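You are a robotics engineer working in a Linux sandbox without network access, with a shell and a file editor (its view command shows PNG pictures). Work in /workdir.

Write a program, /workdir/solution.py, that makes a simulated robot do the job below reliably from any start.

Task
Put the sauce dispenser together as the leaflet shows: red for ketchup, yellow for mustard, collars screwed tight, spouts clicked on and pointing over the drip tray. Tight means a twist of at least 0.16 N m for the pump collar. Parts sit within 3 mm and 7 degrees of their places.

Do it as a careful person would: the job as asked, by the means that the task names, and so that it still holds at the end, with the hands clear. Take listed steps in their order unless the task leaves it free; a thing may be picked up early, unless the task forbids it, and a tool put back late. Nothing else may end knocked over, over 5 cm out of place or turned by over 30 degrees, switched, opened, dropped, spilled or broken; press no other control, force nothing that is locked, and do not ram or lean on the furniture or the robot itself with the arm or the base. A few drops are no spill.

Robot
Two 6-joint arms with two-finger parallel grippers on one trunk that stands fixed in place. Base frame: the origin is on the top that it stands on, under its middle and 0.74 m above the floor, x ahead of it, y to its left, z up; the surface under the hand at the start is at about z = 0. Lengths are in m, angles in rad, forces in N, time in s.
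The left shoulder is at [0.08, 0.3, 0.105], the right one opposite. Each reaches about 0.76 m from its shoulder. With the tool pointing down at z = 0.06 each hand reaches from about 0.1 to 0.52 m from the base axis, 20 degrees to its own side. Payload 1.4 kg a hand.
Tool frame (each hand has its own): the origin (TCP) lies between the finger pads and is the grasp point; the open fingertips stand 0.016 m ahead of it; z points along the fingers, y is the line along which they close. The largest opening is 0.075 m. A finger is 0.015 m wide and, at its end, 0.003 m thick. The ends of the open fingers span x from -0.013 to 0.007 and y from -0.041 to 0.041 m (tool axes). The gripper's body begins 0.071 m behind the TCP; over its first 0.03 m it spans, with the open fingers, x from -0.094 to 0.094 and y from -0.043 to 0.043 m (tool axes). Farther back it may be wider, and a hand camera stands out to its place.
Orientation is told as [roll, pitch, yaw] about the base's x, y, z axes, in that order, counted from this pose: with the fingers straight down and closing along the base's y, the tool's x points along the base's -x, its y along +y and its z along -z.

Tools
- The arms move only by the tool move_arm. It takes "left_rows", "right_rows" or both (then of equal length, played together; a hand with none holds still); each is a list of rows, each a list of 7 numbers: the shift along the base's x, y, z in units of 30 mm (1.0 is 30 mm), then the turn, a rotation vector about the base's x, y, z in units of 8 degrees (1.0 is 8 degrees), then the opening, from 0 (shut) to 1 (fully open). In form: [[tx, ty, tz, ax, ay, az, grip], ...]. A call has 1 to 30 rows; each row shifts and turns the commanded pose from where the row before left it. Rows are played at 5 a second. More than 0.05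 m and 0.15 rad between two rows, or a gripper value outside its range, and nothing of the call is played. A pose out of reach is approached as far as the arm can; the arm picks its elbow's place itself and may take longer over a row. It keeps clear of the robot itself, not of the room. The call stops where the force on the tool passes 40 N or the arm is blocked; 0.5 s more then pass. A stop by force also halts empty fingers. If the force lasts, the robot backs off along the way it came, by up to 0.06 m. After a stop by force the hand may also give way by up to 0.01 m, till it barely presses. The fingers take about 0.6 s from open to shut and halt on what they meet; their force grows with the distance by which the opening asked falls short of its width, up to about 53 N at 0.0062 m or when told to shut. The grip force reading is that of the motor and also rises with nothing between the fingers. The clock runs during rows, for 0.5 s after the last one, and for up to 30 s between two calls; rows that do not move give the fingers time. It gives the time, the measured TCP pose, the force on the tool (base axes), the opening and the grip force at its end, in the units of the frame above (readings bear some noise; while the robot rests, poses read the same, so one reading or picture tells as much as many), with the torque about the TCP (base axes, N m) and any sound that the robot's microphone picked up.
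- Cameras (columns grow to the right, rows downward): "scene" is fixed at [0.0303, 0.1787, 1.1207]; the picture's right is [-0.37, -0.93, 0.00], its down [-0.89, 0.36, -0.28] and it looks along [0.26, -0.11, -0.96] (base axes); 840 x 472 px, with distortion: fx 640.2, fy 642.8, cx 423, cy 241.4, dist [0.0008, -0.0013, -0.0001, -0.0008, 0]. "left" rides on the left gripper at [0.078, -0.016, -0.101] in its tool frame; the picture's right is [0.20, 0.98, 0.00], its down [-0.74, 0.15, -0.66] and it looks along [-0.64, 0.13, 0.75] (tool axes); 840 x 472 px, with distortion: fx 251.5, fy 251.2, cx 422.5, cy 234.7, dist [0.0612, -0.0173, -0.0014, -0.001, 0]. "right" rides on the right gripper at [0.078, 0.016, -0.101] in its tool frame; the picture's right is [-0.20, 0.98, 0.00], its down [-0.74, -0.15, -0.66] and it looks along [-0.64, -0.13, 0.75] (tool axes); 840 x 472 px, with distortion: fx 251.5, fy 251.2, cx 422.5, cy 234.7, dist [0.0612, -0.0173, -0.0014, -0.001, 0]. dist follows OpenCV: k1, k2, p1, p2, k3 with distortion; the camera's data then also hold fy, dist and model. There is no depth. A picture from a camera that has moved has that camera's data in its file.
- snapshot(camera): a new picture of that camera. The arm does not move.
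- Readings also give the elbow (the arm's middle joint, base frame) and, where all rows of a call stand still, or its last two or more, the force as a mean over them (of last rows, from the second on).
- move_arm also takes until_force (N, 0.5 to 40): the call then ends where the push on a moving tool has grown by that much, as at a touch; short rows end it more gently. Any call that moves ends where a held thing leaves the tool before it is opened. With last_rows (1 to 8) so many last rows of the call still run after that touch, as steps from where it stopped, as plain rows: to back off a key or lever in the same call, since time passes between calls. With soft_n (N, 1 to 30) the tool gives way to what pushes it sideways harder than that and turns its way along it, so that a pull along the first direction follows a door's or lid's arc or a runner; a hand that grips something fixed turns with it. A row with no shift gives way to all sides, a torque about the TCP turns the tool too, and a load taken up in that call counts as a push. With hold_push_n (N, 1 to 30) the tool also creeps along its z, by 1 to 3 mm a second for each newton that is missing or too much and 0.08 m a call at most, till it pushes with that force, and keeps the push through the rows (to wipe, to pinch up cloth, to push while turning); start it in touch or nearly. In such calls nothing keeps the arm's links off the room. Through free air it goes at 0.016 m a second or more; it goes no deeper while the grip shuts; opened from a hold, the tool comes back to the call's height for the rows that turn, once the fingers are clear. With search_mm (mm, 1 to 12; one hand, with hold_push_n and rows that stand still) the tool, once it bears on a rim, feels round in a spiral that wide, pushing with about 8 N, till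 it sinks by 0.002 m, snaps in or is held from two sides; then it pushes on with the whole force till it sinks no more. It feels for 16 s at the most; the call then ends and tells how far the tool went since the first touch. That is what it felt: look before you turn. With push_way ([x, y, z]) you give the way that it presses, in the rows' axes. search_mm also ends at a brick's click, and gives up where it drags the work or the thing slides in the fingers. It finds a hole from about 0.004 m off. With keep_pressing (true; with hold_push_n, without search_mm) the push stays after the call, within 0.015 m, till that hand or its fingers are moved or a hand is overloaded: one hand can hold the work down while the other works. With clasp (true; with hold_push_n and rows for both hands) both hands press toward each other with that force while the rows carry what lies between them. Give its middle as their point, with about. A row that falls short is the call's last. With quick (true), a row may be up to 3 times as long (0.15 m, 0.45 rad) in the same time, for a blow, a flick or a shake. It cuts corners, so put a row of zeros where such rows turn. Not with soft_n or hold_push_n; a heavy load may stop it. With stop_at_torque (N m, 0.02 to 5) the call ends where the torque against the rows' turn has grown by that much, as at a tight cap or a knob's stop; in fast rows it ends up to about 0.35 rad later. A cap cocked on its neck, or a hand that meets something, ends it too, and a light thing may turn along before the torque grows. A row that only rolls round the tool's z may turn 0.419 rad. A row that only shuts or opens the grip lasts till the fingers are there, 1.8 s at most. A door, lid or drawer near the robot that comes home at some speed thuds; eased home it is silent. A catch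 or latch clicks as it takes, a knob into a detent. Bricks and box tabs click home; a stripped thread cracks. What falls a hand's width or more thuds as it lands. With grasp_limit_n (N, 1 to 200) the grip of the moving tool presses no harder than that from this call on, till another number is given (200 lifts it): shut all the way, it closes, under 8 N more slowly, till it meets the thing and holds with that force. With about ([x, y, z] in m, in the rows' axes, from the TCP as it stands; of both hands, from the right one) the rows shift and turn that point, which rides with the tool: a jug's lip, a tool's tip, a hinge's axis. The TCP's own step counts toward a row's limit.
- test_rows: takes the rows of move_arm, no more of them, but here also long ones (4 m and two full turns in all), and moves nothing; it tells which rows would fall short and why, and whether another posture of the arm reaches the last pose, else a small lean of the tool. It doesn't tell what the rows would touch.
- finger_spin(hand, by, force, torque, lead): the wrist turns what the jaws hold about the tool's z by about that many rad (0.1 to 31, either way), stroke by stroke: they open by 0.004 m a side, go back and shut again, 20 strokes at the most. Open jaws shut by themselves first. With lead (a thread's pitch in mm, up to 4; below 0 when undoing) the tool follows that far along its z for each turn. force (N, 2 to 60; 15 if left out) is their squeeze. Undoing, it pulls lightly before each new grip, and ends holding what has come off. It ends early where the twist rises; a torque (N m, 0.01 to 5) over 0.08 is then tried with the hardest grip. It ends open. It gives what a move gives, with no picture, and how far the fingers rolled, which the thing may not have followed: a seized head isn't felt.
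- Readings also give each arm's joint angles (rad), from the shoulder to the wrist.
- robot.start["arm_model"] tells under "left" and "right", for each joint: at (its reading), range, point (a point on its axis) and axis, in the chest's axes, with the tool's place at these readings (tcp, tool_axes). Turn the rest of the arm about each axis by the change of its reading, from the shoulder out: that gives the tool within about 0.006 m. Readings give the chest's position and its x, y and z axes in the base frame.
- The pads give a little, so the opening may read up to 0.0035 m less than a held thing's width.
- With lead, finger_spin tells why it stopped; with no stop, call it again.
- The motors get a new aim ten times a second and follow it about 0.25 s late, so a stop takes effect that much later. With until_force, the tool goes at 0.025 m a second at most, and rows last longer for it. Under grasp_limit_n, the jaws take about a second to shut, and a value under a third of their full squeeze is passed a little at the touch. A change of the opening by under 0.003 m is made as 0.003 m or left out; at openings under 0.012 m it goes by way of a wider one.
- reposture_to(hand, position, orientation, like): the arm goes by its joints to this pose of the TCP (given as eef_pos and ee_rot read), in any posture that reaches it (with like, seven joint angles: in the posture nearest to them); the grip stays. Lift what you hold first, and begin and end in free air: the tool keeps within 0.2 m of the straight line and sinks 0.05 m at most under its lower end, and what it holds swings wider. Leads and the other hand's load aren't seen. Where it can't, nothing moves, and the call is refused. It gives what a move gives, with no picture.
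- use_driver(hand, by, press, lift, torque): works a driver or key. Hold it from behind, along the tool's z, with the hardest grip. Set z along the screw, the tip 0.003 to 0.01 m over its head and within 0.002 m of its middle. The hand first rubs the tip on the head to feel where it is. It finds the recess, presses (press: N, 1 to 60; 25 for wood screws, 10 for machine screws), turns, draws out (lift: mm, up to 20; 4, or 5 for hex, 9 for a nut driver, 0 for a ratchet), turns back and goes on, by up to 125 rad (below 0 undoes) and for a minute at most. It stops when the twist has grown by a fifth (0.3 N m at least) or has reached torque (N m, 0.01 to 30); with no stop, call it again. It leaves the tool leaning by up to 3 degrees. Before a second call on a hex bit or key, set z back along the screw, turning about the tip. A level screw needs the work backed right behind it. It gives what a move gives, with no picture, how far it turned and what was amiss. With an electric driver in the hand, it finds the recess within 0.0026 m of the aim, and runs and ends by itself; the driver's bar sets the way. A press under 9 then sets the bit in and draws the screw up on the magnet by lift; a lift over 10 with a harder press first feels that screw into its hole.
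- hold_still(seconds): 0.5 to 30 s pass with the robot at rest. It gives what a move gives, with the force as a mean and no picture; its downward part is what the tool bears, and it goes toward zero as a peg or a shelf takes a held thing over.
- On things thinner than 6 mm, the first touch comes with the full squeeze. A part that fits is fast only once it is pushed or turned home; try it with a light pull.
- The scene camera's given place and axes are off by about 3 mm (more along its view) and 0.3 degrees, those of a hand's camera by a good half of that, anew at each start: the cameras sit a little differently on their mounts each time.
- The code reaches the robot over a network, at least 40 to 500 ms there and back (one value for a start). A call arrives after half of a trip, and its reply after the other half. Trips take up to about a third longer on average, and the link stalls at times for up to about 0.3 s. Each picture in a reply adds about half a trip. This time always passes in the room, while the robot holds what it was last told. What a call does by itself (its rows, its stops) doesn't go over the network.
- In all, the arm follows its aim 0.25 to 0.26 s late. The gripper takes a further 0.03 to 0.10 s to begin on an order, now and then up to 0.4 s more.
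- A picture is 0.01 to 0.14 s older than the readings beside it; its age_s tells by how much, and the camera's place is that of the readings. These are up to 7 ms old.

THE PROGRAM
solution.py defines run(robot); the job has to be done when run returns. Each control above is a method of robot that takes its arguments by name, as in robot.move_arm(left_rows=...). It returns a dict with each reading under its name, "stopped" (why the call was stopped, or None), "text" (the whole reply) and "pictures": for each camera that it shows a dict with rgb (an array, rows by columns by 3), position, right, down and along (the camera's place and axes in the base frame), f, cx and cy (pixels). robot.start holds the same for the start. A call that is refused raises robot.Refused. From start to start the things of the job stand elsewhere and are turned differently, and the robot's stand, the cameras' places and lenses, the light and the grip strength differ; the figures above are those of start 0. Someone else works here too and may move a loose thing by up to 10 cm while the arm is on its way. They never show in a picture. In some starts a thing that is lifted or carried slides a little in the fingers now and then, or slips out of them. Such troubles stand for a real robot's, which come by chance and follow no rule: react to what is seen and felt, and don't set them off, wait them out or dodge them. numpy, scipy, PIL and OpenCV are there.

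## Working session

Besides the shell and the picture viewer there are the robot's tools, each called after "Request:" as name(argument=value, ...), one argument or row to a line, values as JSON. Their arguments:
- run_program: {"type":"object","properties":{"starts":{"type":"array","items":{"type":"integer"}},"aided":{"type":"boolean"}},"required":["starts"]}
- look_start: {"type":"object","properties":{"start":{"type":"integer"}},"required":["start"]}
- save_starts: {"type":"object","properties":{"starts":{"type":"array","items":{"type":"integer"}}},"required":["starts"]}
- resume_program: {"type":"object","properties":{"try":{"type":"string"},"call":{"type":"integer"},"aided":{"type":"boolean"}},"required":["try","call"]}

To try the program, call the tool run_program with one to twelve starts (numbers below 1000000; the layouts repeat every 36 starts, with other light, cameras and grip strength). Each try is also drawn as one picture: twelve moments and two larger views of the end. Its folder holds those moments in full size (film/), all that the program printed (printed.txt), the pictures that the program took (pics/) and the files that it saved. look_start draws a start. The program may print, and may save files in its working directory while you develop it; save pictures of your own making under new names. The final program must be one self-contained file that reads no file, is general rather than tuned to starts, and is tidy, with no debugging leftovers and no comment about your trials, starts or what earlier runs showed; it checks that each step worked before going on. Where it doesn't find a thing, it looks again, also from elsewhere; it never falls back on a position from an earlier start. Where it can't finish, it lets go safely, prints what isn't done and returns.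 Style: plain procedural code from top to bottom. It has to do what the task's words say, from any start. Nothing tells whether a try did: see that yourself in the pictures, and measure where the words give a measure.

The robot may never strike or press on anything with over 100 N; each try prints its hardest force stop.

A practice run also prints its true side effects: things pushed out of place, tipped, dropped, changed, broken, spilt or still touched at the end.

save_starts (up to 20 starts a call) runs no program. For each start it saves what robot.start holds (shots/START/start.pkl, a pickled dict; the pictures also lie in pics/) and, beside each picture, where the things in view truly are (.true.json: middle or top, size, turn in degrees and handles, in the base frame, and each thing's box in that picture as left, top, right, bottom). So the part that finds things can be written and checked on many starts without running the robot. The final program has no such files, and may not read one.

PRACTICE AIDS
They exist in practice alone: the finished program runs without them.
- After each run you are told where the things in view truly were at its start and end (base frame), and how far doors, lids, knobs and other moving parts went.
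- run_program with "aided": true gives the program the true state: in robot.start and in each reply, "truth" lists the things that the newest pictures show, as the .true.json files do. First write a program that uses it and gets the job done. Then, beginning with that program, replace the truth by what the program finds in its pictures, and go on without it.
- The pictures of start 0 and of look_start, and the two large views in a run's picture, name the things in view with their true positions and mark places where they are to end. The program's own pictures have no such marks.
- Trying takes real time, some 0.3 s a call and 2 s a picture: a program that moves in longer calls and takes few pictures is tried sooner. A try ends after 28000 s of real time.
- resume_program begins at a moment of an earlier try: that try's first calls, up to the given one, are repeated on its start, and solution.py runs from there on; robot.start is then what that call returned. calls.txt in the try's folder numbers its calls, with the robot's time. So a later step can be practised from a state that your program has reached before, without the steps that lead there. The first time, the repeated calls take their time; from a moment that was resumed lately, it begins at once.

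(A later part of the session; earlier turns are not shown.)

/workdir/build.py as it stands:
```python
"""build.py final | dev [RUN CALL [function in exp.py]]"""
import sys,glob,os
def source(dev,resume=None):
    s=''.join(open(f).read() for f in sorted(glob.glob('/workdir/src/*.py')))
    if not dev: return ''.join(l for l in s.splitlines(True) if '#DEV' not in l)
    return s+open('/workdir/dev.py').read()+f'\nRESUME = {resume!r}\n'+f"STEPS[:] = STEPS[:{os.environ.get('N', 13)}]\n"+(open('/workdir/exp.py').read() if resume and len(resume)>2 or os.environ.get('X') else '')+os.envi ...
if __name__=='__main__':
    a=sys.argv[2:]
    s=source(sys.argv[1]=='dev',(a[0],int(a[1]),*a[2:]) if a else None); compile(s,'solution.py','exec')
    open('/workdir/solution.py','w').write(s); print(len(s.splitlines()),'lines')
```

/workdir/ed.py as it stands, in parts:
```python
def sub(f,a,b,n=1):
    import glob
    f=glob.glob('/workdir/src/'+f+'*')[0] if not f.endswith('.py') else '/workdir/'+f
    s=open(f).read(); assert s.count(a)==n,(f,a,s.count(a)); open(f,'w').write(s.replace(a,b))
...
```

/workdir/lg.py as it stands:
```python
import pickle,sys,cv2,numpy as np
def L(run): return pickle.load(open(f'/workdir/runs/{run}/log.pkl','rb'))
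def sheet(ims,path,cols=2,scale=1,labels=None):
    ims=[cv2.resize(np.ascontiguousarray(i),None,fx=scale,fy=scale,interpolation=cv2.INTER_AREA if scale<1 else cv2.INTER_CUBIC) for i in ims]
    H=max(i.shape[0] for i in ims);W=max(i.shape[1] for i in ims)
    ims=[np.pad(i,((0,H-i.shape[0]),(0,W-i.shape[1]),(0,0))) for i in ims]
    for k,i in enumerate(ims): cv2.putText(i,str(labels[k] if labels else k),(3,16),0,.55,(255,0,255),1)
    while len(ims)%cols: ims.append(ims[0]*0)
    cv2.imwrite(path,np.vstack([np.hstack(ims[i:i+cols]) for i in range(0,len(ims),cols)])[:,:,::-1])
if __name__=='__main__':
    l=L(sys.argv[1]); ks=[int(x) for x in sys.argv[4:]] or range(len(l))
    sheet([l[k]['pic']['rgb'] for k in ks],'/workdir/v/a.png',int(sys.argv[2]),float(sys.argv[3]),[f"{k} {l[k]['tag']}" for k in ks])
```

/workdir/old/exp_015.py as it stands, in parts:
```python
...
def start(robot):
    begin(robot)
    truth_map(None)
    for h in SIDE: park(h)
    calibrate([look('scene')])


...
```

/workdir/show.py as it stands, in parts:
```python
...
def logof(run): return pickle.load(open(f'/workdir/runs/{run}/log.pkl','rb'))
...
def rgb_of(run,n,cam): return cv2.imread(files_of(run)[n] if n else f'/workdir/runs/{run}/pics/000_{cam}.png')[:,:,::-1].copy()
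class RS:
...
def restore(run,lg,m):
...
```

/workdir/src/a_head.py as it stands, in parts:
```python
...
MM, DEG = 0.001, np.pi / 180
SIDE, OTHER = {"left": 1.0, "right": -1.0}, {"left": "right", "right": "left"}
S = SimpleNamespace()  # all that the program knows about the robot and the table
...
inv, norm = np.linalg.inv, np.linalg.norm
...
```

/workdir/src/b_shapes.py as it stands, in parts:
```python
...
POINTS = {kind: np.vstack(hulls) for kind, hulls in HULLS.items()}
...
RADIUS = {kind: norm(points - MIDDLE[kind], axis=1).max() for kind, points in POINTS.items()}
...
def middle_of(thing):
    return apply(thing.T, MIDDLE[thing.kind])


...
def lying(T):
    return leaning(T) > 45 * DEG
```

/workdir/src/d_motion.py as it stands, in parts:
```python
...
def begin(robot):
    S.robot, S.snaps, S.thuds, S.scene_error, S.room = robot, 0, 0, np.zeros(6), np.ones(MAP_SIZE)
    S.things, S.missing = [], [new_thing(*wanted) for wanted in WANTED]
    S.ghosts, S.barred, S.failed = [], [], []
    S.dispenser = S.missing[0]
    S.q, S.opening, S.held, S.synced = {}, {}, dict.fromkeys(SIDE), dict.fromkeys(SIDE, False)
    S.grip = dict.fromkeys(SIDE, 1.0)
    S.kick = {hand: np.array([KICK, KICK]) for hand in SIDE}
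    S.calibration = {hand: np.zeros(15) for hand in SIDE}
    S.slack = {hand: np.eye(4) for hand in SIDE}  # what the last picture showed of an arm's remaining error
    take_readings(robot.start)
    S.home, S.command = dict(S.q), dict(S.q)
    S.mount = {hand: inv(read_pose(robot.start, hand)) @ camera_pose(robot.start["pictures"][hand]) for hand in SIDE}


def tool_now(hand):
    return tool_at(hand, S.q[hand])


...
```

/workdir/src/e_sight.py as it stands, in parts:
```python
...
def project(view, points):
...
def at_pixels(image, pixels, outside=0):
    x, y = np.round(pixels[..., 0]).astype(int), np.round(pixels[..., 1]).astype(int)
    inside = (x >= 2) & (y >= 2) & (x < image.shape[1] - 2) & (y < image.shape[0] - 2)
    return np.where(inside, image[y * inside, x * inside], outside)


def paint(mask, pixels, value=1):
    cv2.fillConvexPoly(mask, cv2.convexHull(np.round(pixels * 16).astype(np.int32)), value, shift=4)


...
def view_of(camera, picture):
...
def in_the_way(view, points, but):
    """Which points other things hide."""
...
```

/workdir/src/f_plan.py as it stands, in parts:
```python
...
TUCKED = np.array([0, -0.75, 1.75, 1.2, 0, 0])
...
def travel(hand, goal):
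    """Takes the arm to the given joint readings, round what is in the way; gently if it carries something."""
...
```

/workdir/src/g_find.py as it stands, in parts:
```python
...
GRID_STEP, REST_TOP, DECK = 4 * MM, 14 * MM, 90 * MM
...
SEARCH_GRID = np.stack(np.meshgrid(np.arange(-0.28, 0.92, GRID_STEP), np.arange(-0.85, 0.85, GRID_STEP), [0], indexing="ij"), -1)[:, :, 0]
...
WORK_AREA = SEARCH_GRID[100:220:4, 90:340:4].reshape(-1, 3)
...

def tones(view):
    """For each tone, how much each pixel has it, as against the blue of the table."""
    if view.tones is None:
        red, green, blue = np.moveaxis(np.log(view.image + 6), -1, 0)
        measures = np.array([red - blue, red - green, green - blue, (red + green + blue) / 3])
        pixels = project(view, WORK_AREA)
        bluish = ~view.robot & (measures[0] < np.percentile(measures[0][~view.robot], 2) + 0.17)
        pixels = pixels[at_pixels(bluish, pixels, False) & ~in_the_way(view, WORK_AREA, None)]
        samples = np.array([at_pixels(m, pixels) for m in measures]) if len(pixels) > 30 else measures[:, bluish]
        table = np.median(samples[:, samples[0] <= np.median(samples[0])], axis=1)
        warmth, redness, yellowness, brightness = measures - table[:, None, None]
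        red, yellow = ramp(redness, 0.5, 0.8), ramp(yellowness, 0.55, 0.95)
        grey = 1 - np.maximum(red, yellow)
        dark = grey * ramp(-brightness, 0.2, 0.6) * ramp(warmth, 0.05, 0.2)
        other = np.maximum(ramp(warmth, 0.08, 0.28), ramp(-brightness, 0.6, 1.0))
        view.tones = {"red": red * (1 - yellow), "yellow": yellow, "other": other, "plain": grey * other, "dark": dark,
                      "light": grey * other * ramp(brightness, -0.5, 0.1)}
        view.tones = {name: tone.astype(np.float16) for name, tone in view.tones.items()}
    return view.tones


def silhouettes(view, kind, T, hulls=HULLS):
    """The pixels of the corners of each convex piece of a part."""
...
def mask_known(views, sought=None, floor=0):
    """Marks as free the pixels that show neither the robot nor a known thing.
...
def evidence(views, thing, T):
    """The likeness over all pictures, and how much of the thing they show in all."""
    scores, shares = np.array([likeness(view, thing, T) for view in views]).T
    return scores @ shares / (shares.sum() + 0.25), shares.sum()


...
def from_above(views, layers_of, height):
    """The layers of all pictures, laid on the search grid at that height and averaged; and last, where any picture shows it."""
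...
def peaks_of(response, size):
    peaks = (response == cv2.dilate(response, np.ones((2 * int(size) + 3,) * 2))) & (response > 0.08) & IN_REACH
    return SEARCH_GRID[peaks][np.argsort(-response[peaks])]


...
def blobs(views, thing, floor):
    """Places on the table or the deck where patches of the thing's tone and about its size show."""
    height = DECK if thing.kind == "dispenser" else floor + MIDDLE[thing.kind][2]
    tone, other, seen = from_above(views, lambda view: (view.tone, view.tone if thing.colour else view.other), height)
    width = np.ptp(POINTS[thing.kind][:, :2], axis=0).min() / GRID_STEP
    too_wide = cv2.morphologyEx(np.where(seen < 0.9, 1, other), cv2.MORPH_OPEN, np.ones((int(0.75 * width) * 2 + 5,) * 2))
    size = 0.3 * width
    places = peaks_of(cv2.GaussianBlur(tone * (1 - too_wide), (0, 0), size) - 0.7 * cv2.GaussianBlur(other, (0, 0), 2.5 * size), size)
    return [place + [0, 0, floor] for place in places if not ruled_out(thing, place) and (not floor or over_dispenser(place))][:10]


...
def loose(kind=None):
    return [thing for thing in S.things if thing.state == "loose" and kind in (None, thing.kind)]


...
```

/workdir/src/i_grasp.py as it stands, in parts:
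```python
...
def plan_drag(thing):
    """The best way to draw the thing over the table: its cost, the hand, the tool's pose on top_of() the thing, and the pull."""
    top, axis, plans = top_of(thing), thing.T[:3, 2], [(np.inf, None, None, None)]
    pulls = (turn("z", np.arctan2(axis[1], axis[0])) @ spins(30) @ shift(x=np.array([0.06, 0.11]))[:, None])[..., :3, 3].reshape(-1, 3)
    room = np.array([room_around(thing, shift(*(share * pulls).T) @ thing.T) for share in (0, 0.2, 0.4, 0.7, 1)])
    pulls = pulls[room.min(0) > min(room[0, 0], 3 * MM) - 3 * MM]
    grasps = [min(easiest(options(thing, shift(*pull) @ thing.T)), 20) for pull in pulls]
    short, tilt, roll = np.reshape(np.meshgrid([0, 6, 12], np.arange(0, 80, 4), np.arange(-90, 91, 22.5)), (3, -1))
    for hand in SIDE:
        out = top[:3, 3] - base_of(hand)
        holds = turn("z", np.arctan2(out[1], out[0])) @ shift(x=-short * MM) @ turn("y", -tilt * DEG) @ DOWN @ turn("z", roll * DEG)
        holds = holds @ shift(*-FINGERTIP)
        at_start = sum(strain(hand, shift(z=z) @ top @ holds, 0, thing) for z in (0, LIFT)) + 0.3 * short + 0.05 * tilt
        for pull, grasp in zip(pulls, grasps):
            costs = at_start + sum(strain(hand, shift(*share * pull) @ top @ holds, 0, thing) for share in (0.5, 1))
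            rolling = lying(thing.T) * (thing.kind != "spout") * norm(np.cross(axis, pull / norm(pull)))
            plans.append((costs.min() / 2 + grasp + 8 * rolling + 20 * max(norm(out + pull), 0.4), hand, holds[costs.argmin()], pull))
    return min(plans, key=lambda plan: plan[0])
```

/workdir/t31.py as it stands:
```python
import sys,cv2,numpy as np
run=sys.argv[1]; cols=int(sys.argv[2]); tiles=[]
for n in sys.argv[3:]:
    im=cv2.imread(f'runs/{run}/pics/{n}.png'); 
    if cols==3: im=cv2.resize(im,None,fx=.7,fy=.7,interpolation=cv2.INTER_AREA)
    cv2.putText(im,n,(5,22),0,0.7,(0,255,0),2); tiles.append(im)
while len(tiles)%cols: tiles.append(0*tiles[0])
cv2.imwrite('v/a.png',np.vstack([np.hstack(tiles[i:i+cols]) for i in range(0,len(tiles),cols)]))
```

```bash
cd /workdir && cat ed.py | head -30; cat > e.py <<'E'
from ed import *
sub('g_','''def tones(view):
    """For each tone, how much each pixel has it, as against the blue of the table."""
    if view.tones is None:
        red, green, blue = np.moveaxis(np.log(view.image + 6), -1, 0)
        measures = np.array([red - blue, red - green, green - blue, (red + green + blue) / 3])
        pixels = project(view, WORK_AREA)
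        bluish = ~view.robot & (measures[0] < np.percentile(measures[0][~view.robot], 2) + 0.17)
        pixels = pixels[at_pixels(bluish, pixels, False) & ~in_the_way(view, WORK_AREA, None)]
        samples = np.array([at_pixels(m, pixels) for m in measures]) if len(pixels) > 30 else measures[:, bluish]
        table = np.median(samples[:, samples[0] <= np.median(samples[0])], axis=1)
        warmth, redness, yellowness, brightness = measures - table[:, None, None]
''','''def table_colour(view, measures):
    """The measures of the table's blue in a picture; if it doesn't show that table, those in the camera's first picture."""
    pixels = project(view, WORK_AREA)
    bluish = ~view.robot & (measures[0] < np.percentile(measures[0][~view.robot], 2) + 0.17)
    pixels = pixels[at_pixels(bluish, pixels, False) & ~in_the_way(view, WORK_AREA, None)]
    samples = np.array([at_pixels(m, pixels) for m in measures]) if len(pixels) > 30 else measures[:, bluish]
    table = np.median(samples[:, samples[0] <= np.median(samples[0])], axis=1)
    first = S.table_colours.setdefault(view.camera, table)
    D.table = table  #DEV
    return table if abs(table - first)[:3].max() < 0.15 else first


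def tones(view):
    """For each tone, how much each pixel has it, as against the blue of the table."""
    if view.tones is None:
        red, green, blue = np.moveaxis(np.log(view.image + 6), -1, 0)
        measures = np.array([red - blue, red - green, green - blue, (red + green + blue) / 3])
        warmth, redness, yellowness, brightness = measures - table_colour(view, measures)[:, None, None]
''')
sub('d_','''    S.ghosts, S.barred, S.failed = [], [], []
''','''    S.ghosts, S.barred, S.failed, S.table_colours = [], [], [], {}
''')
sub('k_','''    for hand in SIDE:
        travel(hand, np.r_[S.q[hand][0], TUCKED[1:]])
''','''    for hand in SIDE:
        tones(view_of(hand, S.robot.start["pictures"][hand]))  # notes how the table looks to this camera
        travel(hand, np.r_[S.q[hand][0], TUCKED[1:]])
''')
E
python3 e.py; cat > t33.py <<'E'
import sys
runs=sys.argv[1:]
from show import *
np.set_printoptions(precision=2,suppress=True)
for run in runs:
    lg=logof(run); st=dict(lg.get('first') or lg['calls'][0][2])
    begin(RS(st)); first={}
    for h in SIDE:
        p=dict(st['pictures'][h]); p['rgb']=rgb_of(run,0,h)
        tones(view_of(h,p)); first[h]=D.table
    res={}; seen=set()
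    for m in lg['views']:
        if m['n'] in seen or not m['n'] or m['tag'] not in('survey',) or m['camera']=='scene': continue
        seen.add(m['n'])
        v=restore(run,lg,m); tones(v); res.setdefault(m['camera'],[]).append((m['n'],D.table-first[m['camera']]))
    out=run
    for c,r in res.items():
        w=np.array([x[1] for x in r]); out+=f" | {c} {np.median(w,0)} "+' '.join(f"{n}:{x}" for n,x in r if abs(x[:3]).max()>.09)
    print(out,flush=True)
E
(timeout 280 python3 t33.py $(ls runs | grep -E '^05[01]') > /tmp/a.txt 2>&1 &  timeout 280 python3 t33.py $(ls runs | grep -E '^05[2345]') > /tmp/b.txt 2>&1; wait); cat /tmp/a.txt /tmp/b.txt
```

```text
def sub(f,a,b,n=1):
    import glob
    f=glob.glob('/workdir/src/'+f+'*')[0] if not f.endswith('.py') else '/workdir/'+f
    s=open(f).read(); assert s.count(a)==n,(f,a,s.count(a)); open(f,'w').write(s.replace(a,b))
def cut(f,a,b,new):
    """Replaces from a up to (not including) b; b None: to the end."""
    import glob
    f=glob.glob('/workdir/src/'+f+'*')[0] if not f.endswith('.py') else '/workdir/'+f
    s=open(f).read(); assert s.count(a)==1,(f,a,s.count(a)); i=s.index(a); j=len(s) if b is None else s.index(b,i+1)
    open(f,'w').write(s[:i]+new+s[j:])
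050_start120 | left [ 0.   -0.    0.   -0.16]  | right [ 0.01  0.01  0.   -0.11] 
050_start121 | left [-0.01 -0.   -0.   -0.13]  | right [-0.01 -0.   -0.   -0.2 ] 
050_start122 | left [ 0.    0.   -0.   -0.26]  | right [-0.01 -0.   -0.01  0.01] 
050_start123 | left [-0.01 -0.01 -0.01 -0.3 ]  | right [ 0.    0.    0.   -0.14] 
050_start124 | left [ 0.    0.    0.   -0.15]  | right [-0.02 -0.01 -0.01  0.  ] 
050_start125 | left [-0.    0.   -0.   -0.25]  | right [-0.02 -0.01 -0.01 -0.14] 
050_start126 | left [-0.01 -0.   -0.   -0.12]  | right [-0.01 -0.   -0.   -0.03] 
050_start127 | left [-0.    0.   -0.   -0.19]  | right [-0.01 -0.   -0.    0.02] 
050_start128 | left [-0.02 -0.01 -0.01 -0.11]  | right [-0.   -0.   -0.   -0.07] 
051_start129 | left [-0.02 -0.01 -0.01 -0.07]  | right [-0.01 -0.   -0.   -0.04] 
051_start130 | left [-0.   -0.   -0.   -0.25]  | right [ 0.    0.    0.   -0.06] 
051_start131 | left [-0.01 -0.01 -0.01 -0.17]  | right [-0.   -0.   -0.   -0.15] 
051_start132 | left [ 0.    0.   -0.   -0.04]  | right [-0.01 -0.   -0.01 -0.03] 
051_start133 | left [ 0.01  0.    0.   -0.13]  | right [0.02 0.02 0.   0.  ] 
051_start134 | left [-0.01 -0.   -0.    0.03]  | right [-0.    0.   -0.   -0.08] 
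051_start135 | left [-0.01 -0.   -0.01 -0.07]  | right [-0.01 -0.   -0.01  0.04] 
051_start136 | left [-0.    0.   -0.   -0.21]  | right [-0.01 -0.   -0.01 -0.06] 
051_start137 | left [-0.   -0.   -0.   -0.15]  | right [-0.01 -0.01 -0.01 -0.04] 
052_start138 | left [-0.01 -0.   -0.   -0.24]  | right [-0.01 -0.   -0.   -0.02] 
052_start139 | left [-0.01 -0.   -0.   -0.11]  | right [-0.    0.   -0.   -0.01] 
052_start140 | left [ 0.    0.   -0.   -0.14]  | right [-0.01 -0.   -0.   -0.07] 
052_start141 | left [0.02 0.01 0.01 0.12]  | right [-0.01 -0.01 -0.01 -0.11] 
052_start142 | left [ 0.    0.01 -0.   -0.07]  | right [ 0.01  0.01  0.   -0.15] 
052_start143 | left [-0.   -0.    0.   -0.12]  | right [-0.01 -0.   -0.   -0.03] 
052_start144 | left [-0.01 -0.01 -0.   -0.03]  | right [-0.    0.   -0.01  0.13] 
052_start145 | left [-0.02 -0.01 -0.01 -0.18]  | right [-0.01 -0.   -0.01 -0.05] 
052_start146 | left [-0.   -0.   -0.   -0.03]  | right [ 0.02  0.01  0.01 -0.13] 28:[0.37 0.17 0.19 0.55]
053_start141 | left [0.02 0.01 0.01 0.1 ]  | right [-0.01 -0.01 -0.01 -0.1 ] 
053_start142 | left [ 0.    0.   -0.   -0.07]  | right [ 0.01  0.01  0.   -0.15] 
053_start147 | left [-0.01 -0.01 -0.   -0.18]  | right [ 0.02  0.02  0.   -0.08] 
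053_start148 | left [-0.   -0.   -0.   -0.21]  | right [-0.01 -0.01 -0.01 -0.23] 
053_start149 | left [ 0.01  0.01  0.   -0.24]  | right [-0.01 -0.   -0.01 -0.05] 
053_start150 | left [-0.01 -0.01 -0.01 -0.1 ]  | right [ 0.    0.   -0.   -0.15] 
053_start151 | left [0.   0.   0.   0.16]  | right [ 0.01  0.01 -0.   -0.2 ] 
053_start152 | left [-0.01 -0.   -0.01 -0.15]  | right [-0.01 -0.   -0.01 -0.01] 
053_start153 | left [-0.01 -0.   -0.   -0.28]  | right [-0.   -0.   -0.   -0.04] 
054_start154 | left [-0.    0.   -0.   -0.16]  | right [-0.01 -0.   -0.   -0.06] 
054_start155 | left [-0.    0.   -0.   -0.13]  | right [-0.01 -0.   -0.    0.  ] 
054_start156 | left [-0.01 -0.   -0.   -0.11]  | right [ 0.02  0.01  0.   -0.13] 
054_start157 | left [-0.01 -0.01 -0.    0.02]  | right [-0.01 -0.   -0.   -0.24] 
054_start158 | left [ 0.    0.    0.   -0.19]  | right [-0.01 -0.   -0.01 -0.01] 
054_start159 | left [-0.01 -0.   -0.01 -0.26]  | right [ 0.01  0.    0.01 -0.13] 
054_start160 | left [-0.01 -0.   -0.   -0.2 ]  | right [-0.01 -0.   -0.01 -0.02] 
054_start161 | left [-0.01 -0.   -0.01 -0.11]  | right [-0.02 -0.01 -0.01 -0.12] 
054_start162 | left [ 0.    0.    0.   -0.13]  | right [-0.01 -0.   -0.01 -0.02] 
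055_start163 | left [-0.   -0.   -0.   -0.05]  | right [-0.01 -0.   -0.01 -0.03] 
055_start164 | left [-0.01 -0.01 -0.   -0.27]  | right [-0.    0.   -0.    0.03] 
055_start165 | left [-0.01 -0.01 -0.   -0.08]  | right [-0.01 -0.   -0.   -0.02] 
055_start166 | left [-0.01 -0.   -0.   -0.15]  | right [ 0.    0.    0.   -0.14] 
055_start167 | left [-0.01 -0.01 -0.   -0.16]  | right [-0.01 -0.   -0.01 -0.09] 
055_start168 | left [ 0.  0. -0. -0.]  | right [-0.01 -0.   -0.   -0.04] 
055_start169 | left [-0.01 -0.   -0.   -0.18]  | right [ 0.02  0.02  0.   -0.08] 
055_start170 | left [0.01 0.   0.   0.02]  | right [ 0.    0.   -0.   -0.08] 
055_start171 | left [-0.   0.  -0.  -0.1]  | right [-0.   -0.   -0.   -0.05] 
```

```bash
cd /workdir && cat > e.py <<'E'
from ed import *
sub('g_','''    tone, other, seen = from_above(views, lambda view: (view.tone, view.tone if thing.colour else view.other), height)
    width = np.ptp(POINTS[thing.kind][:, :2], axis=0).min() / GRID_STEP
    too_wide = cv2.morphologyEx(np.where(seen < 0.9, 1, other), cv2.MORPH_OPEN, np.ones((int(0.75 * width) * 2 + 5,) * 2))
    size = 0.3 * width
    places = peaks_of(cv2.GaussianBlur(tone * (1 - too_wide), (0, 0), size) - 0.7 * cv2.GaussianBlur(other, (0, 0), 2.5 * size), size)
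''','''    tone, other, bare, seen = from_above(views, lambda view: (view.tone, view.tone if thing.colour else view.other, view.other < 0.3), height)
    width, around = np.ptp(POINTS[thing.kind][:, :2], axis=0).min() / GRID_STEP, int(2 * (RADIUS[thing.kind] + 0.04) / GRID_STEP)
    too_wide = cv2.morphologyEx(np.where(seen < 0.9, 1, other), cv2.MORPH_OPEN, np.ones((int(0.75 * width) * 2 + 5,) * 2))
    on_this_table = cv2.blur(bare - 0.1 * seen, (around, around)) > 0
    D.bare = cv2.blur(bare, (around, around)) / (cv2.blur(seen, (around, around)) + 1e-6)  #DEV
    size = 0.3 * width
    response = cv2.GaussianBlur(tone * (1 - too_wide), (0, 0), size) - 0.7 * cv2.GaussianBlur(other, (0, 0), 2.5 * size)
    places = peaks_of(response * on_this_table, size)
''')
E
python3 e.py; cat > t34.py <<'E'
import sys
runs=sys.argv[1:]
from show import *
for run in runs:
    lg=logof(run); ms=[m for m in lg['views'] if m['tag']=='survey' and m['n']]
    views=[restore(run,lg,m) for m in ms]
    things=list(S.things); out=run
    for name,vs in (('all',views),('scene',[v for v in views if v.camera=='scene'])):
        res=[]
        for t in things:
            S.things=[o for o in things if o is not t]
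            mask_known(vs,t); pl=blobs(vs,t,0)
            p=middle_of(t); i,j=np.round((p[:2]-SEARCH_GRID[0,0,:2])/GRID_STEP).astype(int)
            res.append((round(float(D.bare[i,j]),2),t.kind,round(evidence(vs,t,t.T)[1],1)))
        out+=f" | {name} {sorted(res)[:2]}"
    print(out,flush=True)
E
(timeout 200 python3 t34.py $(ls runs | grep -E '^05[01]') > /tmp/a.txt 2>&1 &  timeout 200 python3 t34.py $(ls runs | grep -E '^05[24]') > /tmp/b.txt 2>&1; wait); cat /tmp/a.txt /tmp/b.txt | sed 's/np.float..//g'
```

```text
050_start120 | all [(0.43, 'barrel', (9.7)), (0.59, 'dispenser', (11.1))] | scene [(0.66, 'dispenser', (2.0)), (0.71, 'barrel', (2.0))]
050_start121 | all [(0.41, 'barrel', (14.8)), (0.65, 'dispenser', (11.5))] | scene [(0.6, 'barrel', (2.0)), (0.77, 'dispenser', (2.0))]
050_start122 | all [(0.49, 'tray', (13.1)), (0.5, 'dispenser', (14.9))] | scene [(0.0, 'ball', (0.0)), (0.25, 'dispenser', (1.6))]
050_start123 | all [(0.66, 'barrel', (10.9)), (0.67, 'spring', (11.6))] | scene [(0.75, 'dispenser', (2.0)), (0.82, 'tray', (2.0))]
050_start124 | all [(0.56, 'dispenser', (11.3)), (0.77, 'ball', (15.4))] | scene [(0.72, 'dispenser', (2.0)), (0.81, 'tray', (2.0))]
050_start125 | all [(0.46, 'plunger', (11.6)), (0.58, 'dispenser', (10.7))] | scene [(0.64, 'plunger', (2.0)), (0.67, 'tray', (2.0))]
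050_start126 | all [(0.49, 'barrel', (10.9)), (0.53, 'barrel', (10.8))] | scene [(0.7, 'barrel', (2.0)), (0.71, 'dispenser', (2.0))]
050_start127 | all [(0.47, 'barrel', (10.2)), (0.58, 'dispenser', (11.3))] | scene [(0.65, 'barrel', (2.0)), (0.68, 'dispenser', (2.0))]
050_start128 | all [(0.53, 'spring', (11.7)), (0.55, 'dispenser', (10.8))] | scene [(0.66, 'dispenser', (2.0)), (0.67, 'spring', (2.0))]
051_start129 | all [(0.59, 'dispenser', (11.4)), (0.71, 'collar', (1.4))] | scene [(0.71, 'dispenser', (2.0)), (0.84, 'tray', (2.0))]
051_start130 | all [(0.64, 'tray', (13.4)), (0.67, 'barrel', (13.0))] | scene [(0.66, 'tray', (2.0)), (0.75, 'dispenser', (2.0))]
051_start131 | all [(0.47, 'plunger', (13.0)), (0.62, 'barrel', (10.4))] | scene [(0.7, 'plunger', (2.0)), (0.74, 'dispenser', (2.0))]
051_start132 | all [(0.57, 'spring', (16.0)), (0.67, 'tray', (10.4))] | scene [(0.72, 'dispenser', (2.0)), (0.72, 'tray', (2.0))]
051_start133 | all [(0.6, 'dispenser', (11.2)), (0.65, 'spout', (10.0))] | scene [(0.69, 'dispenser', (2.0)), (0.79, 'spout', (2.0))]
051_start134 | all [(0.45, 'plunger', (13.1)), (0.62, 'barrel', (16.9))] | scene [(0.67, 'plunger', (2.0)), (0.74, 'dispenser', (1.8))]
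051_start135 | all [(0.48, 'dispenser', (11.7)), (0.76, 'collar', (10.6))] | scene [(0.57, 'dispenser', (2.0)), (0.84, 'collar', (2.0))]
051_start136 | all [(0.52, 'dispenser', (11.7)), (0.74, 'barrel', (12.5))] | scene [(0.64, 'dispenser', (2.0)), (0.84, 'collar', (2.0))]
051_start137 | all [(0.39, 'barrel', (14.3)), (0.71, 'tray', (12.0))] | scene [(0.63, 'barrel', (2.0)), (0.74, 'dispenser', (2.0))]
052_start138 | all [(0.57, 'tray', (11.2)), (0.73, 'dispenser', (11.1))] | scene [(0.67, 'tray', (2.0)), (0.69, 'dispenser', (2.0))]
052_start139 | all [(0.74, 'collar', (7.0)), (0.75, 'collar', (10.7))] | scene [(0.7, 'dispenser', (2.0)), (0.85, 'collar', (2.0))]
052_start140 | all [(0.65, 'barrel', (10.9)), (0.67, 'spout', (11.5))] | scene [(0.68, 'dispenser', (2.0)), (0.79, 'spout', (2.0))]
052_start141 | all [(0.61, 'dispenser', (9.6)), (0.62, 'tray', (4.2))] | scene [(0.66, 'dispenser', (1.9)), (0.71, 'tray', (1.6))]
052_start142 | all [(0.42, 'barrel', (10.5)), (0.51, 'collar', (6.6))] | scene [(0.65, 'barrel', (1.8)), (0.65, 'collar', (2.0))]
052_start143 | all [(0.41, 'tray', (7.5)), (0.56, 'dispenser', (10.5))] | scene [(0.47, 'tray', (1.8)), (0.71, 'dispenser', (2.0))]
052_start144 | all [(0.38, 'barrel', (11.6)), (0.58, 'dispenser', (10.9))] | scene [(0.53, 'barrel', (2.0)), (0.7, 'dispenser', (2.0))]
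052_start145 | all [(0.46, 'barrel', (10.9)), (0.56, 'spring', (14.2))] | scene [(0.69, 'barrel', (2.0)), (0.72, 'dispenser', (2.0))]
052_start146 | all [(0.55, 'spring', (8.7)), (0.57, 'barrel', (11.3))] | scene [(0.67, 'dispenser', (1.0)), (0.76, 'barrel', (1.9))]
054_start154 | all [(0.59, 'spring', (10.9)), (0.62, 'barrel', (8.4))] | scene [(0.68, 'tray', (2.0)), (0.74, 'dispenser', (2.0))]
054_start155 | all [(0.5, 'plunger', (8.2)), (0.72, 'dispenser', (10.5))] | scene [(0.69, 'dispenser', (2.0)), (0.73, 'plunger', (2.0))]
054_start156 | all [(0.44, 'barrel', (10.0)), (0.59, 'dispenser', (11.2))] | scene [(0.68, 'dispenser', (2.0)), (0.72, 'barrel', (2.0))]
054_start157 | all [(0.41, 'barrel', (14.7)), (0.65, 'dispenser', (11.3))] | scene [(0.58, 'barrel', (2.0)), (0.76, 'dispenser', (1.8))]
054_start158 | all [(0.56, 'barrel', (7.5)), (0.56, 'tray', (10.0))] | scene [(0.63, 'tray', (2.0)), (0.7, 'dispenser', (2.0))]
054_start159 | all [(0.67, 'barrel', (10.8)), (0.7, 'spring', (11.5))] | scene [(0.75, 'dispenser', (1.6)), (0.81, 'tray', (2.0))]
054_start160 | all [(0.56, 'dispenser', (11.3)), (0.77, 'barrel', (8.1))] | scene [(0.72, 'dispenser', (2.0)), (0.8, 'rest', (2.0))]
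054_start161 | all [(0.47, 'plunger', (11.5)), (0.57, 'dispenser', (10.7))] | scene [(0.65, 'plunger', (2.0)), (0.66, 'tray', (2.0))]
054_start162 | all [(0.49, 'barrel', (10.8)), (0.53, 'barrel', (11.0))] | scene [(0.7, 'barrel', (2.0)), (0.71, 'dispenser', (2.0))]
```

```bash
cd /workdir && python3 t31.py 060_start322 3 434_left 469_left 482_left 495_left 544_left 569_left 574_right 590_right 635_right 667_left 710_left 799_left 804_left 829_left 870_left
```

```text
(no output)
```

View /workdir/v/a.png

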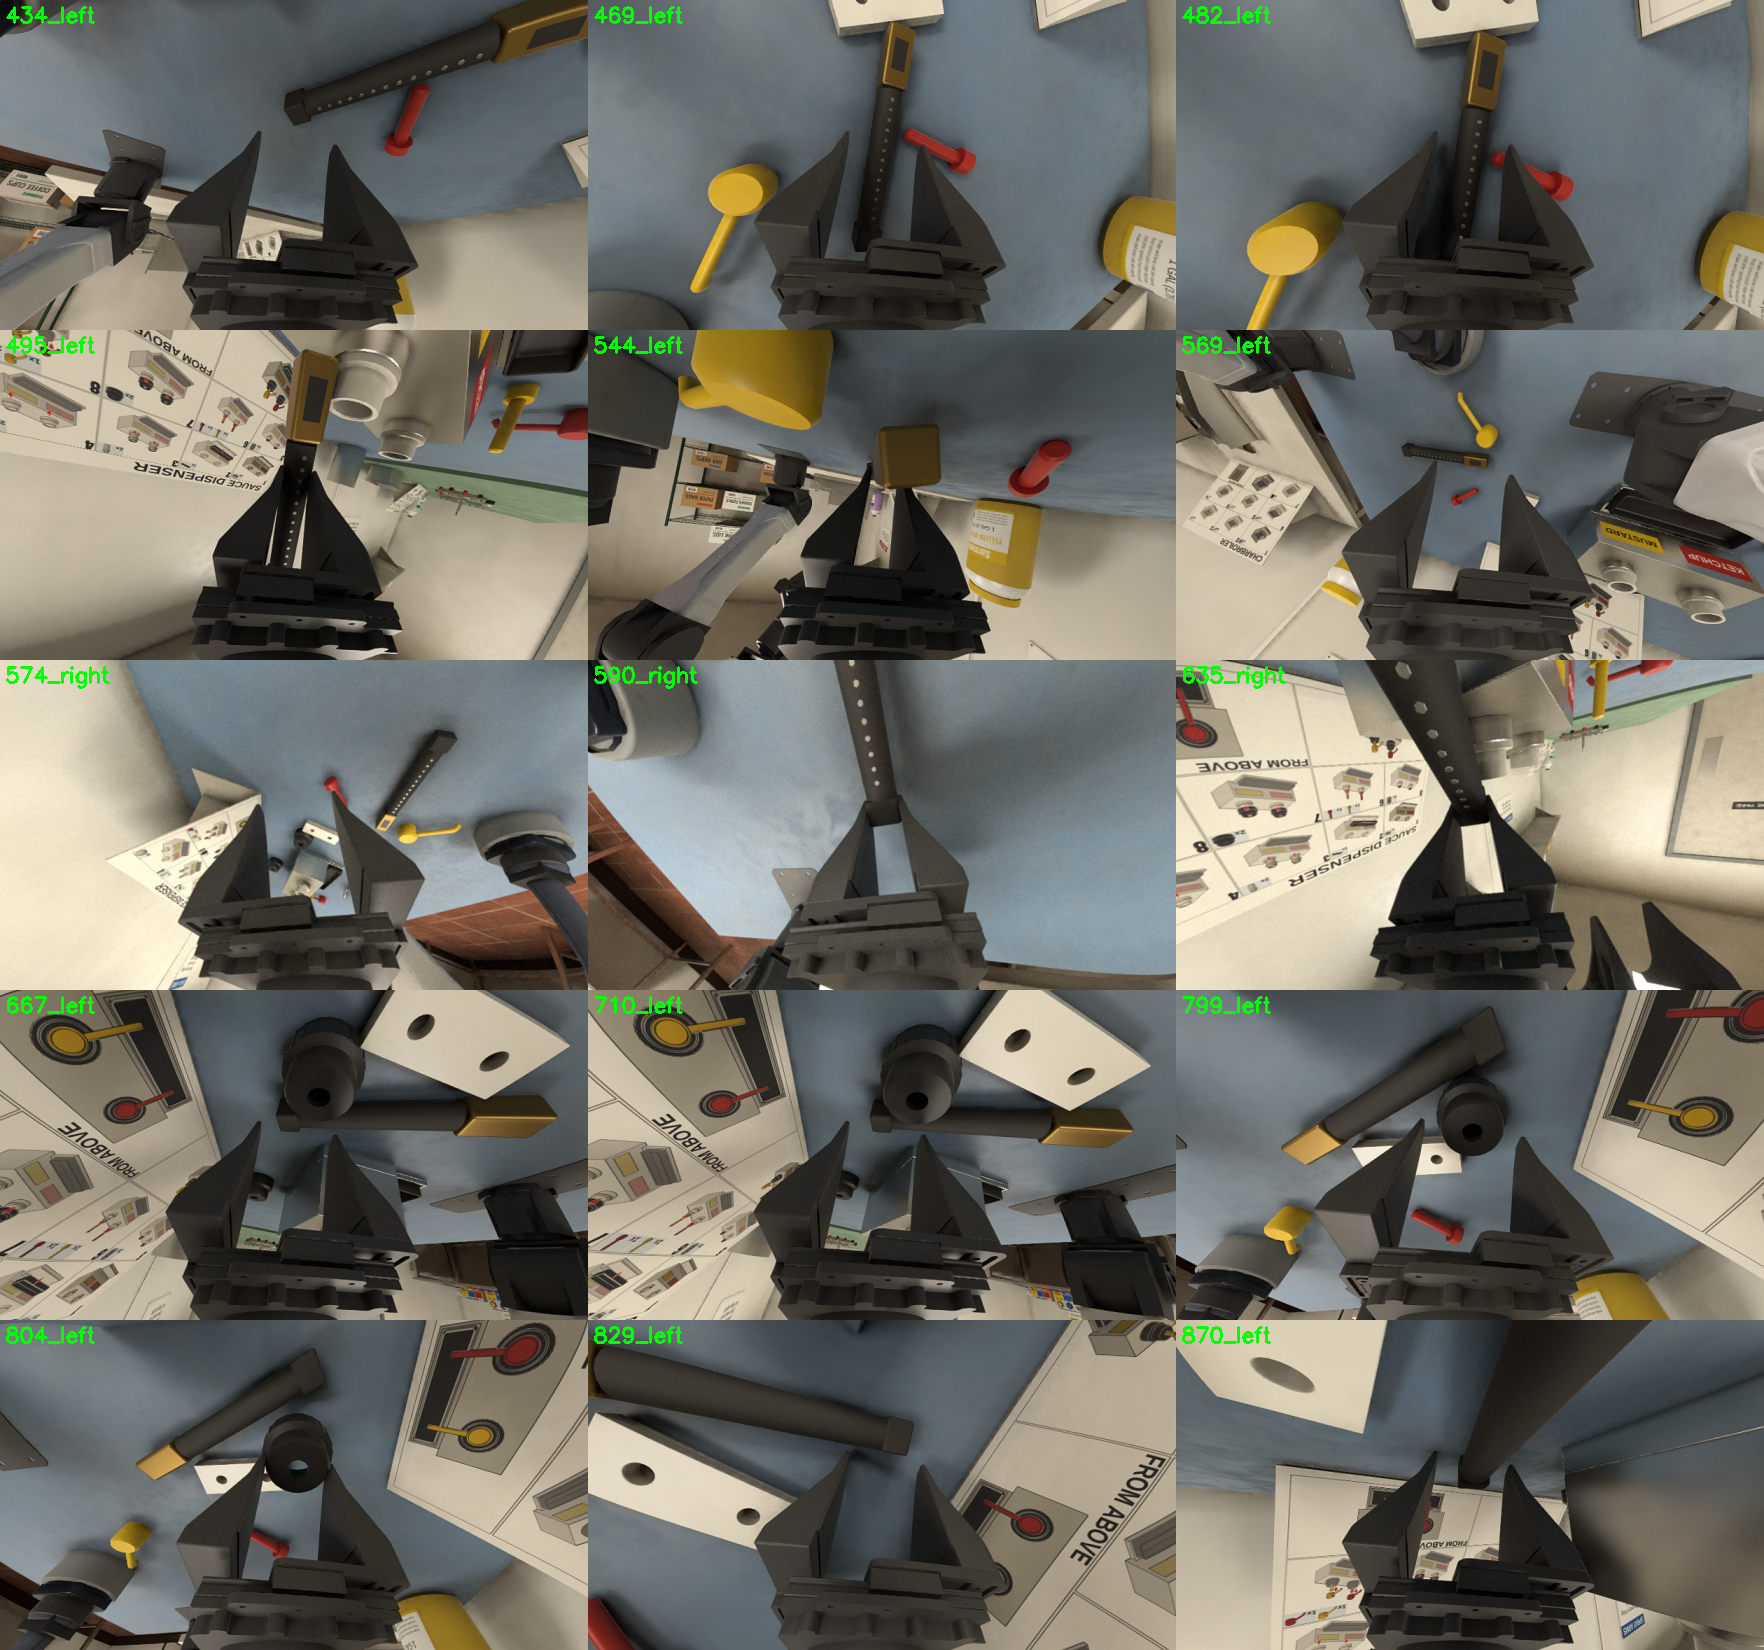

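```bash
cd /workdir && cat > t35.py <<'E'
import sys
runs=sys.argv[1:]
from show import *
def glitter(view, thing):
    mask=np.zeros(view.robot.shape,np.uint8)
    for p in silhouettes(view,thing.kind,thing.T): paint(mask,p)
    inside=(mask>0)&view.free
    b=np.log(view.image.mean(2)+6)
    size=3*MM*view.f[0]/norm(middle_of(thing)-view.T[:3,3])
    fine=abs(b-cv2.GaussianBlur(b,(0,0),size))
    return np.median(fine[inside]), np.ptp(np.percentile(b[inside],[10,90])), inside.sum()
for run in runs:
    lg=logof(run); out=run
    import re
    calls={int(m[1]):m[2] for m in re.finditer(r'\[(\d+) \d+s\]   loose (\w+)',open(f'runs/{run}/dbg.txt').read())}
    for m in lg['views']:
        if m['tag']!='loose' or calls.get(m['n'])!='spring': continue
        v=restore(run,lg,m); tool=tool_now(m['camera'])[:3,3]
        ts=loose('spring')
        if not ts: continue
        t=min(ts,key=lambda t:norm(middle_of(t)-tool)); mask_known([v],t)
        try: g=glitter(v,t)
        except Exception: continue
        print(run,m['n'],'%.3f %.2f %d'%g,'lying'*lying(t.T),flush=True)
E
(timeout 200 python3 t35.py $(ls runs | grep -E '^05[0157]') > /tmp/a.txt 2>&1 &  timeout 200 python3 t35.py $(ls runs | grep -E '^(049|05[234])') > /tmp/b.txt 2>&1; wait); cat /tmp/a.txt /tmp/b.txt > /tmp/c.txt; wc -l /tmp/c.txt; sort -k3,3n /tmp/c.txt | head -12; echo; sort -k4,4n /tmp/c.txt | head -8;  sort -k3,3n /tmp/c.txt | awk 'NR%25==0'; grep lying /tmp/c.txt
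python3 - <<'E'
import cv2,numpy as np
for n,(x,y,w,h),s in [('396_right',(405,140,20,25),4.5),('401_right',(418,185,24,28),5.5),('469_left',(425,200,22,35),4.5),('482_left',(425,200,26,40),5.5),('829_left',(425,160,30,25),5.5),('799_left',(425,170,30,35),4.5),('434_left',(425,150,20,22),4.5)]:
    im=cv2.GaussianBlur(cv2.imread(f'/workdir/runs/060_start322/pics/{n}.png').astype(np.float32),(0,0),.6); b=np.log(im.mean(2)+6); f=abs(b-cv2.GaussianBlur(b,(0,0),s))
    print(n,np.median(f[y-h:y+h,x-w:x+w]).round(3),np.ptp(np.percentile(b[y-h:y+h,x-w:x+w],[10,90])).round(2))
E
```

```text
10 /tmp/c.txt
                                      ~~~~~~~^~~~~~~~~~~
                                      ~~~~~~~^~~~~~~~~~~
    print(run,m['n'],'%.3f %.2f %d'%g,'lying'*lying(t.T),flush=True)
    print(run,m['n'],'%.3f %.2f %d'%g,'lying'*lying(t.T),flush=True)
  File "/workdir/t35.py", line 24, in <module>
  File "/workdir/t35.py", line 24, in <module>
Traceback (most recent call last):
Traceback (most recent call last):
TypeError: can't multiply sequence by non-int of type 'numpy.bool'
TypeError: can't multiply sequence by non-int of type 'numpy.bool'

                                      ~~~~~~~^~~~~~~~~~~
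                                      ~~~~~~~^~~~~~~~~~~
    print(run,m['n'],'%.3f %.2f %d'%g,'lying'*lying(t.T),flush=True)
    print(run,m['n'],'%.3f %.2f %d'%g,'lying'*lying(t.T),flush=True)
Traceback (most recent call last):
Traceback (most recent call last):
TypeError: can't multiply sequence by non-int of type 'numpy.bool'
TypeError: can't multiply sequence by non-int of type 'numpy.bool'
    print(run,m['n'],'%.3f %.2f %d'%g,'lying'*lying(t.T),flush=True)
    print(run,m['n'],'%.3f %.2f %d'%g,'lying'*lying(t.T),flush=True)
396_right 0.082 1.12
401_right 0.108 1.05
469_left 0.058 0.51
482_left 0.064 0.61
829_left 0.028 0.39
799_left 0.06 0.67
434_left 0.071 0.63
```

```bash
cd /workdir && sed -i "s/'lying'\*lying(t.T)/'lying'*int(lying(t.T))/" t35.py; (timeout 200 python3 t35.py $(ls runs | grep -E '^05[0157]') > /tmp/a.txt 2>&1 &  timeout 200 python3 t35.py $(ls runs | grep -E '^(049|05[234])') > /tmp/b.txt 2>&1; wait); cat /tmp/a.txt /tmp/b.txt > /tmp/c.txt; wc -l /tmp/c.txt; sort -k3,3n /tmp/c.txt | head -12; echo; sort -k4,4n /tmp/c.txt | head -5; echo;  sort -k3,3n /tmp/c.txt | awk 'NR%30==0'; grep lying /tmp/c.txt
```

```text
255 /tmp/c.txt
  ret = ret.dtype.type(ret / rcount)
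  return _methods._mean(a, axis=axis, dtype=dtype,
numpy/_core/_methods.py:144: RuntimeWarning: invalid value encountered in divide
numpy/_core/fromnumeric.py:3860: RuntimeWarning: Mean of empty slice.
052_start140 265 0.005 0.13 2348 
054_start155 860 0.005 0.06 2819 lying
057_start200 319 0.006 0.68 1738 
054_start155 1188 0.007 0.19 1977 lying
054_start155 1112 0.009 0.27 1482 lying
052_start138 383 0.010 0.07 2719 
054_start156 2177 0.012 0.10 2471 lying
054_start156 1145 0.013 0.33 2603 lying

  ret = ret.dtype.type(ret / rcount)
  return _methods._mean(a, axis=axis, dtype=dtype,
numpy/_core/_methods.py:144: RuntimeWarning: invalid value encountered in divide
numpy/_core/fromnumeric.py:3860: RuntimeWarning: Mean of empty slice.
054_start155 860 0.005 0.06 2819 lying

054_start156 3556 0.041 0.66 1978 lying
051_start131 276 0.112 0.63 2670 
055_start167 259 0.128 0.71 2621 
051_start131 280 0.143 0.78 3645 
050_start122 500 0.159 0.95 2577 
053_start147 317 0.173 0.82 2594 
051_start134 281 0.191 0.97 3472 
057_start149 269 0.224 1.07 2744 
054_start154 425 0.152 0.80 2933 lying
054_start154 434 0.183 0.94 4510 lying
054_start155 860 0.005 0.06 2819 lying
054_start155 940 0.022 0.37 2512 lying
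054_start155 949 0.047 0.40 947 lying
054_start155 1112 0.009 0.27 1482 lying
054_start155 1188 0.007 0.19 1977 lying
054_start155 1280 0.169 0.54 242 lying
054_start155 1288 0.021 0.42 1018 lying
054_start156 1145 0.013 0.33 2603 lying
054_start156 1256 0.013 0.31 2543 lying
054_start156 1356 0.013 0.34 2566 lying
054_start156 1450 0.013 0.30 2542 lying
054_start156 1636 0.042 0.78 4737 lying
054_start156 1884 0.042 0.78 4747 lying
054_start156 1981 0.040 0.75 4319 lying
054_start156 2076 0.044 0.55 3406 lying
054_start156 2177 0.012 0.10 2471 lying
054_start156 2456 0.036 0.73 4727 lying
054_start156 2644 0.038 0.63 3980 lying
054_start156 2742 0.035 0.30 3969 lying
054_start156 2839 0.024 0.28 1977 lying
054_start156 2925 0.027 0.52 1112 lying
054_start156 3013 0.014 0.20 2282 lying
054_start156 3100 0.015 0.23 2408 lying
054_start156 3187 0.042 0.78 4356 lying
054_start156 3288 0.014 0.22 2328 lying
054_start156 3380 0.058 1.10 2907 lying
054_start156 3549 0.030 0.76 1499 lying
054_start156 3556 0.041 0.66 1978 lying
```

```bash
cd /workdir && grep '^0' /tmp/c.txt | awk '$3<0.125' | sort -k3,3n | while read r n a b c l; do e=$(grep -m1 "^\[$n .*  loose spring" runs/$r/dbg.txt | sed 's/.*loose spring//' | cut -c1-90); echo "$r $n $a $b $c $l |$e"; done | awk '$3>0.04 || $1!~/054/'
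```

```text
052_start140 265 0.005 0.13 2348  | 0.0 0.1 [0.39  2.096 0.   ] err [-40.6 -46.9   0. ]
057_start200 319 0.006 0.68 1738  | 0.15 0.21 [52.258 -0.649  0.   ] err [126.3  65.4   0. ]
052_start138 383 0.010 0.07 2719  | 0.0 0.07 [-13.362   6.288   0.   ] err [-89.4 -39.7   0. ]
055_start168 301 0.037 0.74 1873  | 0.22 0.19 [ 38.752 -15.703   0.   ] err [ 45.8 -73.7   0. ]
054_start156 3556 0.041 0.66 1978 lying | 0.07 0.08 [ 0.092 -0.033 -0.   ] err [321.7 -69.1  -8.3]
054_start156 1636 0.042 0.78 4737 lying | 0.35 0.36 [-6.611 -1.168  0.   ] err [301.7 -73.1  -8.3]
054_start156 1884 0.042 0.78 4747 lying | 0.34 0.38 [-7.027 -2.496  0.   ] err [297.3 -74.4  -8.3]
054_start156 3187 0.042 0.78 4356 lying | 0.34 0.23 [-6.534 -4.649  0.   ] err [302.2 -73.8  -8.3]
054_start156 2076 0.044 0.55 3406 lying | 0.33 0.39 [-1.481  9.642  0.   ] err [172.6  53.8  -7.3]
054_start155 949 0.047 0.40 947 lying | 0.16 0.25 [0.821 1.991 0.   ] err [ -8.5 -56.4 -97.3]
054_start156 3380 0.058 1.10 2907 lying | 0.35 0.43 [-9.588 -9.146  0.   ] err [183.9  44.2  -7.3]
054_start155 695 0.062 0.54 919  | 0.07 0.24 [ 1.651 -0.328  0.   ] err [ 16.3  30.9 -90. ]
051_start130 268 0.090 0.70 2446  | 0.51 0.8 [-0.993 -1.301  0.   ] err [-1.   1.7  0. ]
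050_start122 546 0.091 0.65 2457  | 0.57 0.67 [-0.595 -2.776  0.   ] err [-0.6 -0.8  0. ]
052_start140 289 0.093 0.71 2460  | 0.53 0.81 [-2.927 -0.423  0.   ] err [-2.9  1.6  0. ]
055_start166 322 0.096 0.77 2530  | 0.52 0.8 [-2.081 -0.61   0.   ] err [-2.1 -3.6  0. ]
057_start125 279 0.098 0.85 1443  | 0.47 0.84 [-2.638  1.507  0.   ] err [-0.6  1.5  0. ]
050_start125 281 0.099 0.85 1437  | 0.47 0.8 [-0.475  2.812  0.   ] err [1.5 2.8 0. ]
051_start129 274 0.099 0.63 2336  | 0.55 0.75 [ 1.299 -0.916  0.   ] err [0.3 0.1 0. ]
055_start165 266 0.099 0.63 2482  | 0.55 0.71 [-0.042 -1.006  0.   ] err [-0.  2.  0.]
051_start136 323 0.100 0.65 2656  | 0.58 0.7 [-2.353  1.155  0.   ] err [-1.4  1.2  0. ]
052_start146 324 0.103 0.78 1532  | 0.55 0.91 [-1.715  0.407  0.   ] err [-2.7  1.4  0. ]
057_start151 363 0.104 0.83 2594  | 0.49 0.74 [-3.451 -3.134  0.   ] err [-3.5 -3.1  0. ]
055_start169 386 0.105 0.62 2393  | 0.53 0.62 [-0.483 -6.799  0.   ] err [-0.5 -5.8  0. ]
051_start137 260 0.107 0.74 2356  | 0.58 0.74 [-1.526  0.578  0.   ] err [ 1.5 -1.4  0. ]
054_start156 1043 0.108 0.64 2446  | 0.55 0.84 [-1.313  0.864  0.   ] err [-1.3 -0.1  0. ]
055_start170 268 0.108 0.78 2339  | 0.49 0.83 [-0.417  2.625  0.   ] err [1.6 0.6 0. ]
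053_start151 543 0.109 0.62 2440  | 0.48 0.52 [-1.546 -3.676  0.   ] err [-3.5 -3.7  0. ]
053_start151 589 0.109 0.87 2712  | 0.49 0.76 [-3.321 -2.14   0.   ] err [-3.3 -2.1  0. ]
055_start163 279 0.109 0.77 2397  | 0.39 0.77 [-3.406 -1.702  0.   ] err [-5.4  2.3  0. ]
055_start163 312 0.109 0.68 2311  | 0.48 0.69 [-1.824 -1.969  0.   ] err [-4.8  0.   0. ]
051_start129 304 0.110 0.65 2483  | 0.6 0.74 [-1.938 -0.315  0.   ] err [-2.9 -1.3  0. ]
055_start165 312 0.110 0.68 2563  | 0.6 0.8 [-2.277 -0.03   0.   ] err [-3.3  2.   0. ]
052_start138 407 0.111 0.67 2563  | 0.59 0.74 [-3.718 -2.473  0.   ] err [-2.7 -3.5  0. ]
051_start131 276 0.112 0.63 2670  | 0.63 0.61 [-3.381  2.67   0.   ] err [-4.4  3.7  0. ]
051_start132 277 0.113 0.67 2378  | 0.47 0.69 [-2.513  2.493  0.   ] err [-1.5  2.5  0. ]
057_start151 321 0.113 0.70 2486  | 0.52 0.69 [-1.198 -4.561  0.   ] err [-3.2 -4.6  0. ]
052_start140 324 0.115 0.72 2484  | 0.53 0.69 [-3.082  0.411  0.   ] err [-4.1  2.4  0. ]
055_start171 282 0.115 0.77 2403  | 0.59 0.8 [ 0.712 -3.145  0.   ] err [ 0.7 -3.1  0. ]
052_start146 277 0.116 0.92 2336  | 0.54 0.92 [-1.906  2.075  0.   ] err [-1.9  5.1  0. ]
053_start150 277 0.116 0.66 2535  | 0.52 0.78 [-1.248  0.768  0.   ] err [-2.2  2.8  0. ]
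057_start168 263 0.117 0.69 2415  | 0.47 0.67 [-2.278 -0.376  0.   ] err [-2.3  0.6  0. ]
050_start128 258 0.118 0.78 2337  | 0.5 0.82 [-1.535  0.453  0.   ] err [-1.5  0.5  0. ]
052_start140 292 0.118 0.68 3671  | 0.5 0.65 [-1.841 -0.234 -0.   ] err [-4.8  1.3  0. ]
055_start169 338 0.118 0.65 2601  | 0.6 0.81 [-1.46  -1.396  0.   ] err [-2.5 -1.4  0. ]
051_start134 277 0.119 0.81 2343  | 0.47 0.82 [-4.33   4.068  0.   ] err [-1.3  7.1  0. ]
051_start135 284 0.120 0.77 2418  | 0.56 0.75 [ 0.678 -2.354  0.   ] err [0.7 1.6 0. ]
052_start144 330 0.120 0.62 1992  | 0.5 0.61 [ 0.55  -2.176  0.   ] err [0.5 1.8 0. ]
053_start152 265 0.120 0.85 2527  | 0.51 0.73 [-0.972  1.025  0.   ] err [1. 2. 0.]
055_start168 266 0.120 0.70 2407  | 0.45 0.64 [-2.457 -0.126  0.   ] err [-2.5  0.9  0. ]
050_start126 321 0.121 0.77 2380  | 0.53 0.5 [-0.833 -1.366  0.   ] err [-1.8 -0.4  0. ]
050_start122 550 0.124 0.70 3687  | 0.58 0.61 [-0.191  0.516  0.   ] err [-0.8 -0.3  0. ]
051_start137 316 0.124 0.70 2420  | 0.62 0.74 [-1.405 -1.145  0.   ] err [ 0.6 -3.1  0. ]
052_start144 280 0.124 0.69 2322  | 0.57 0.78 [ 0.093 -5.304  0.   ] err [ 1.1 -3.3  0. ]
```

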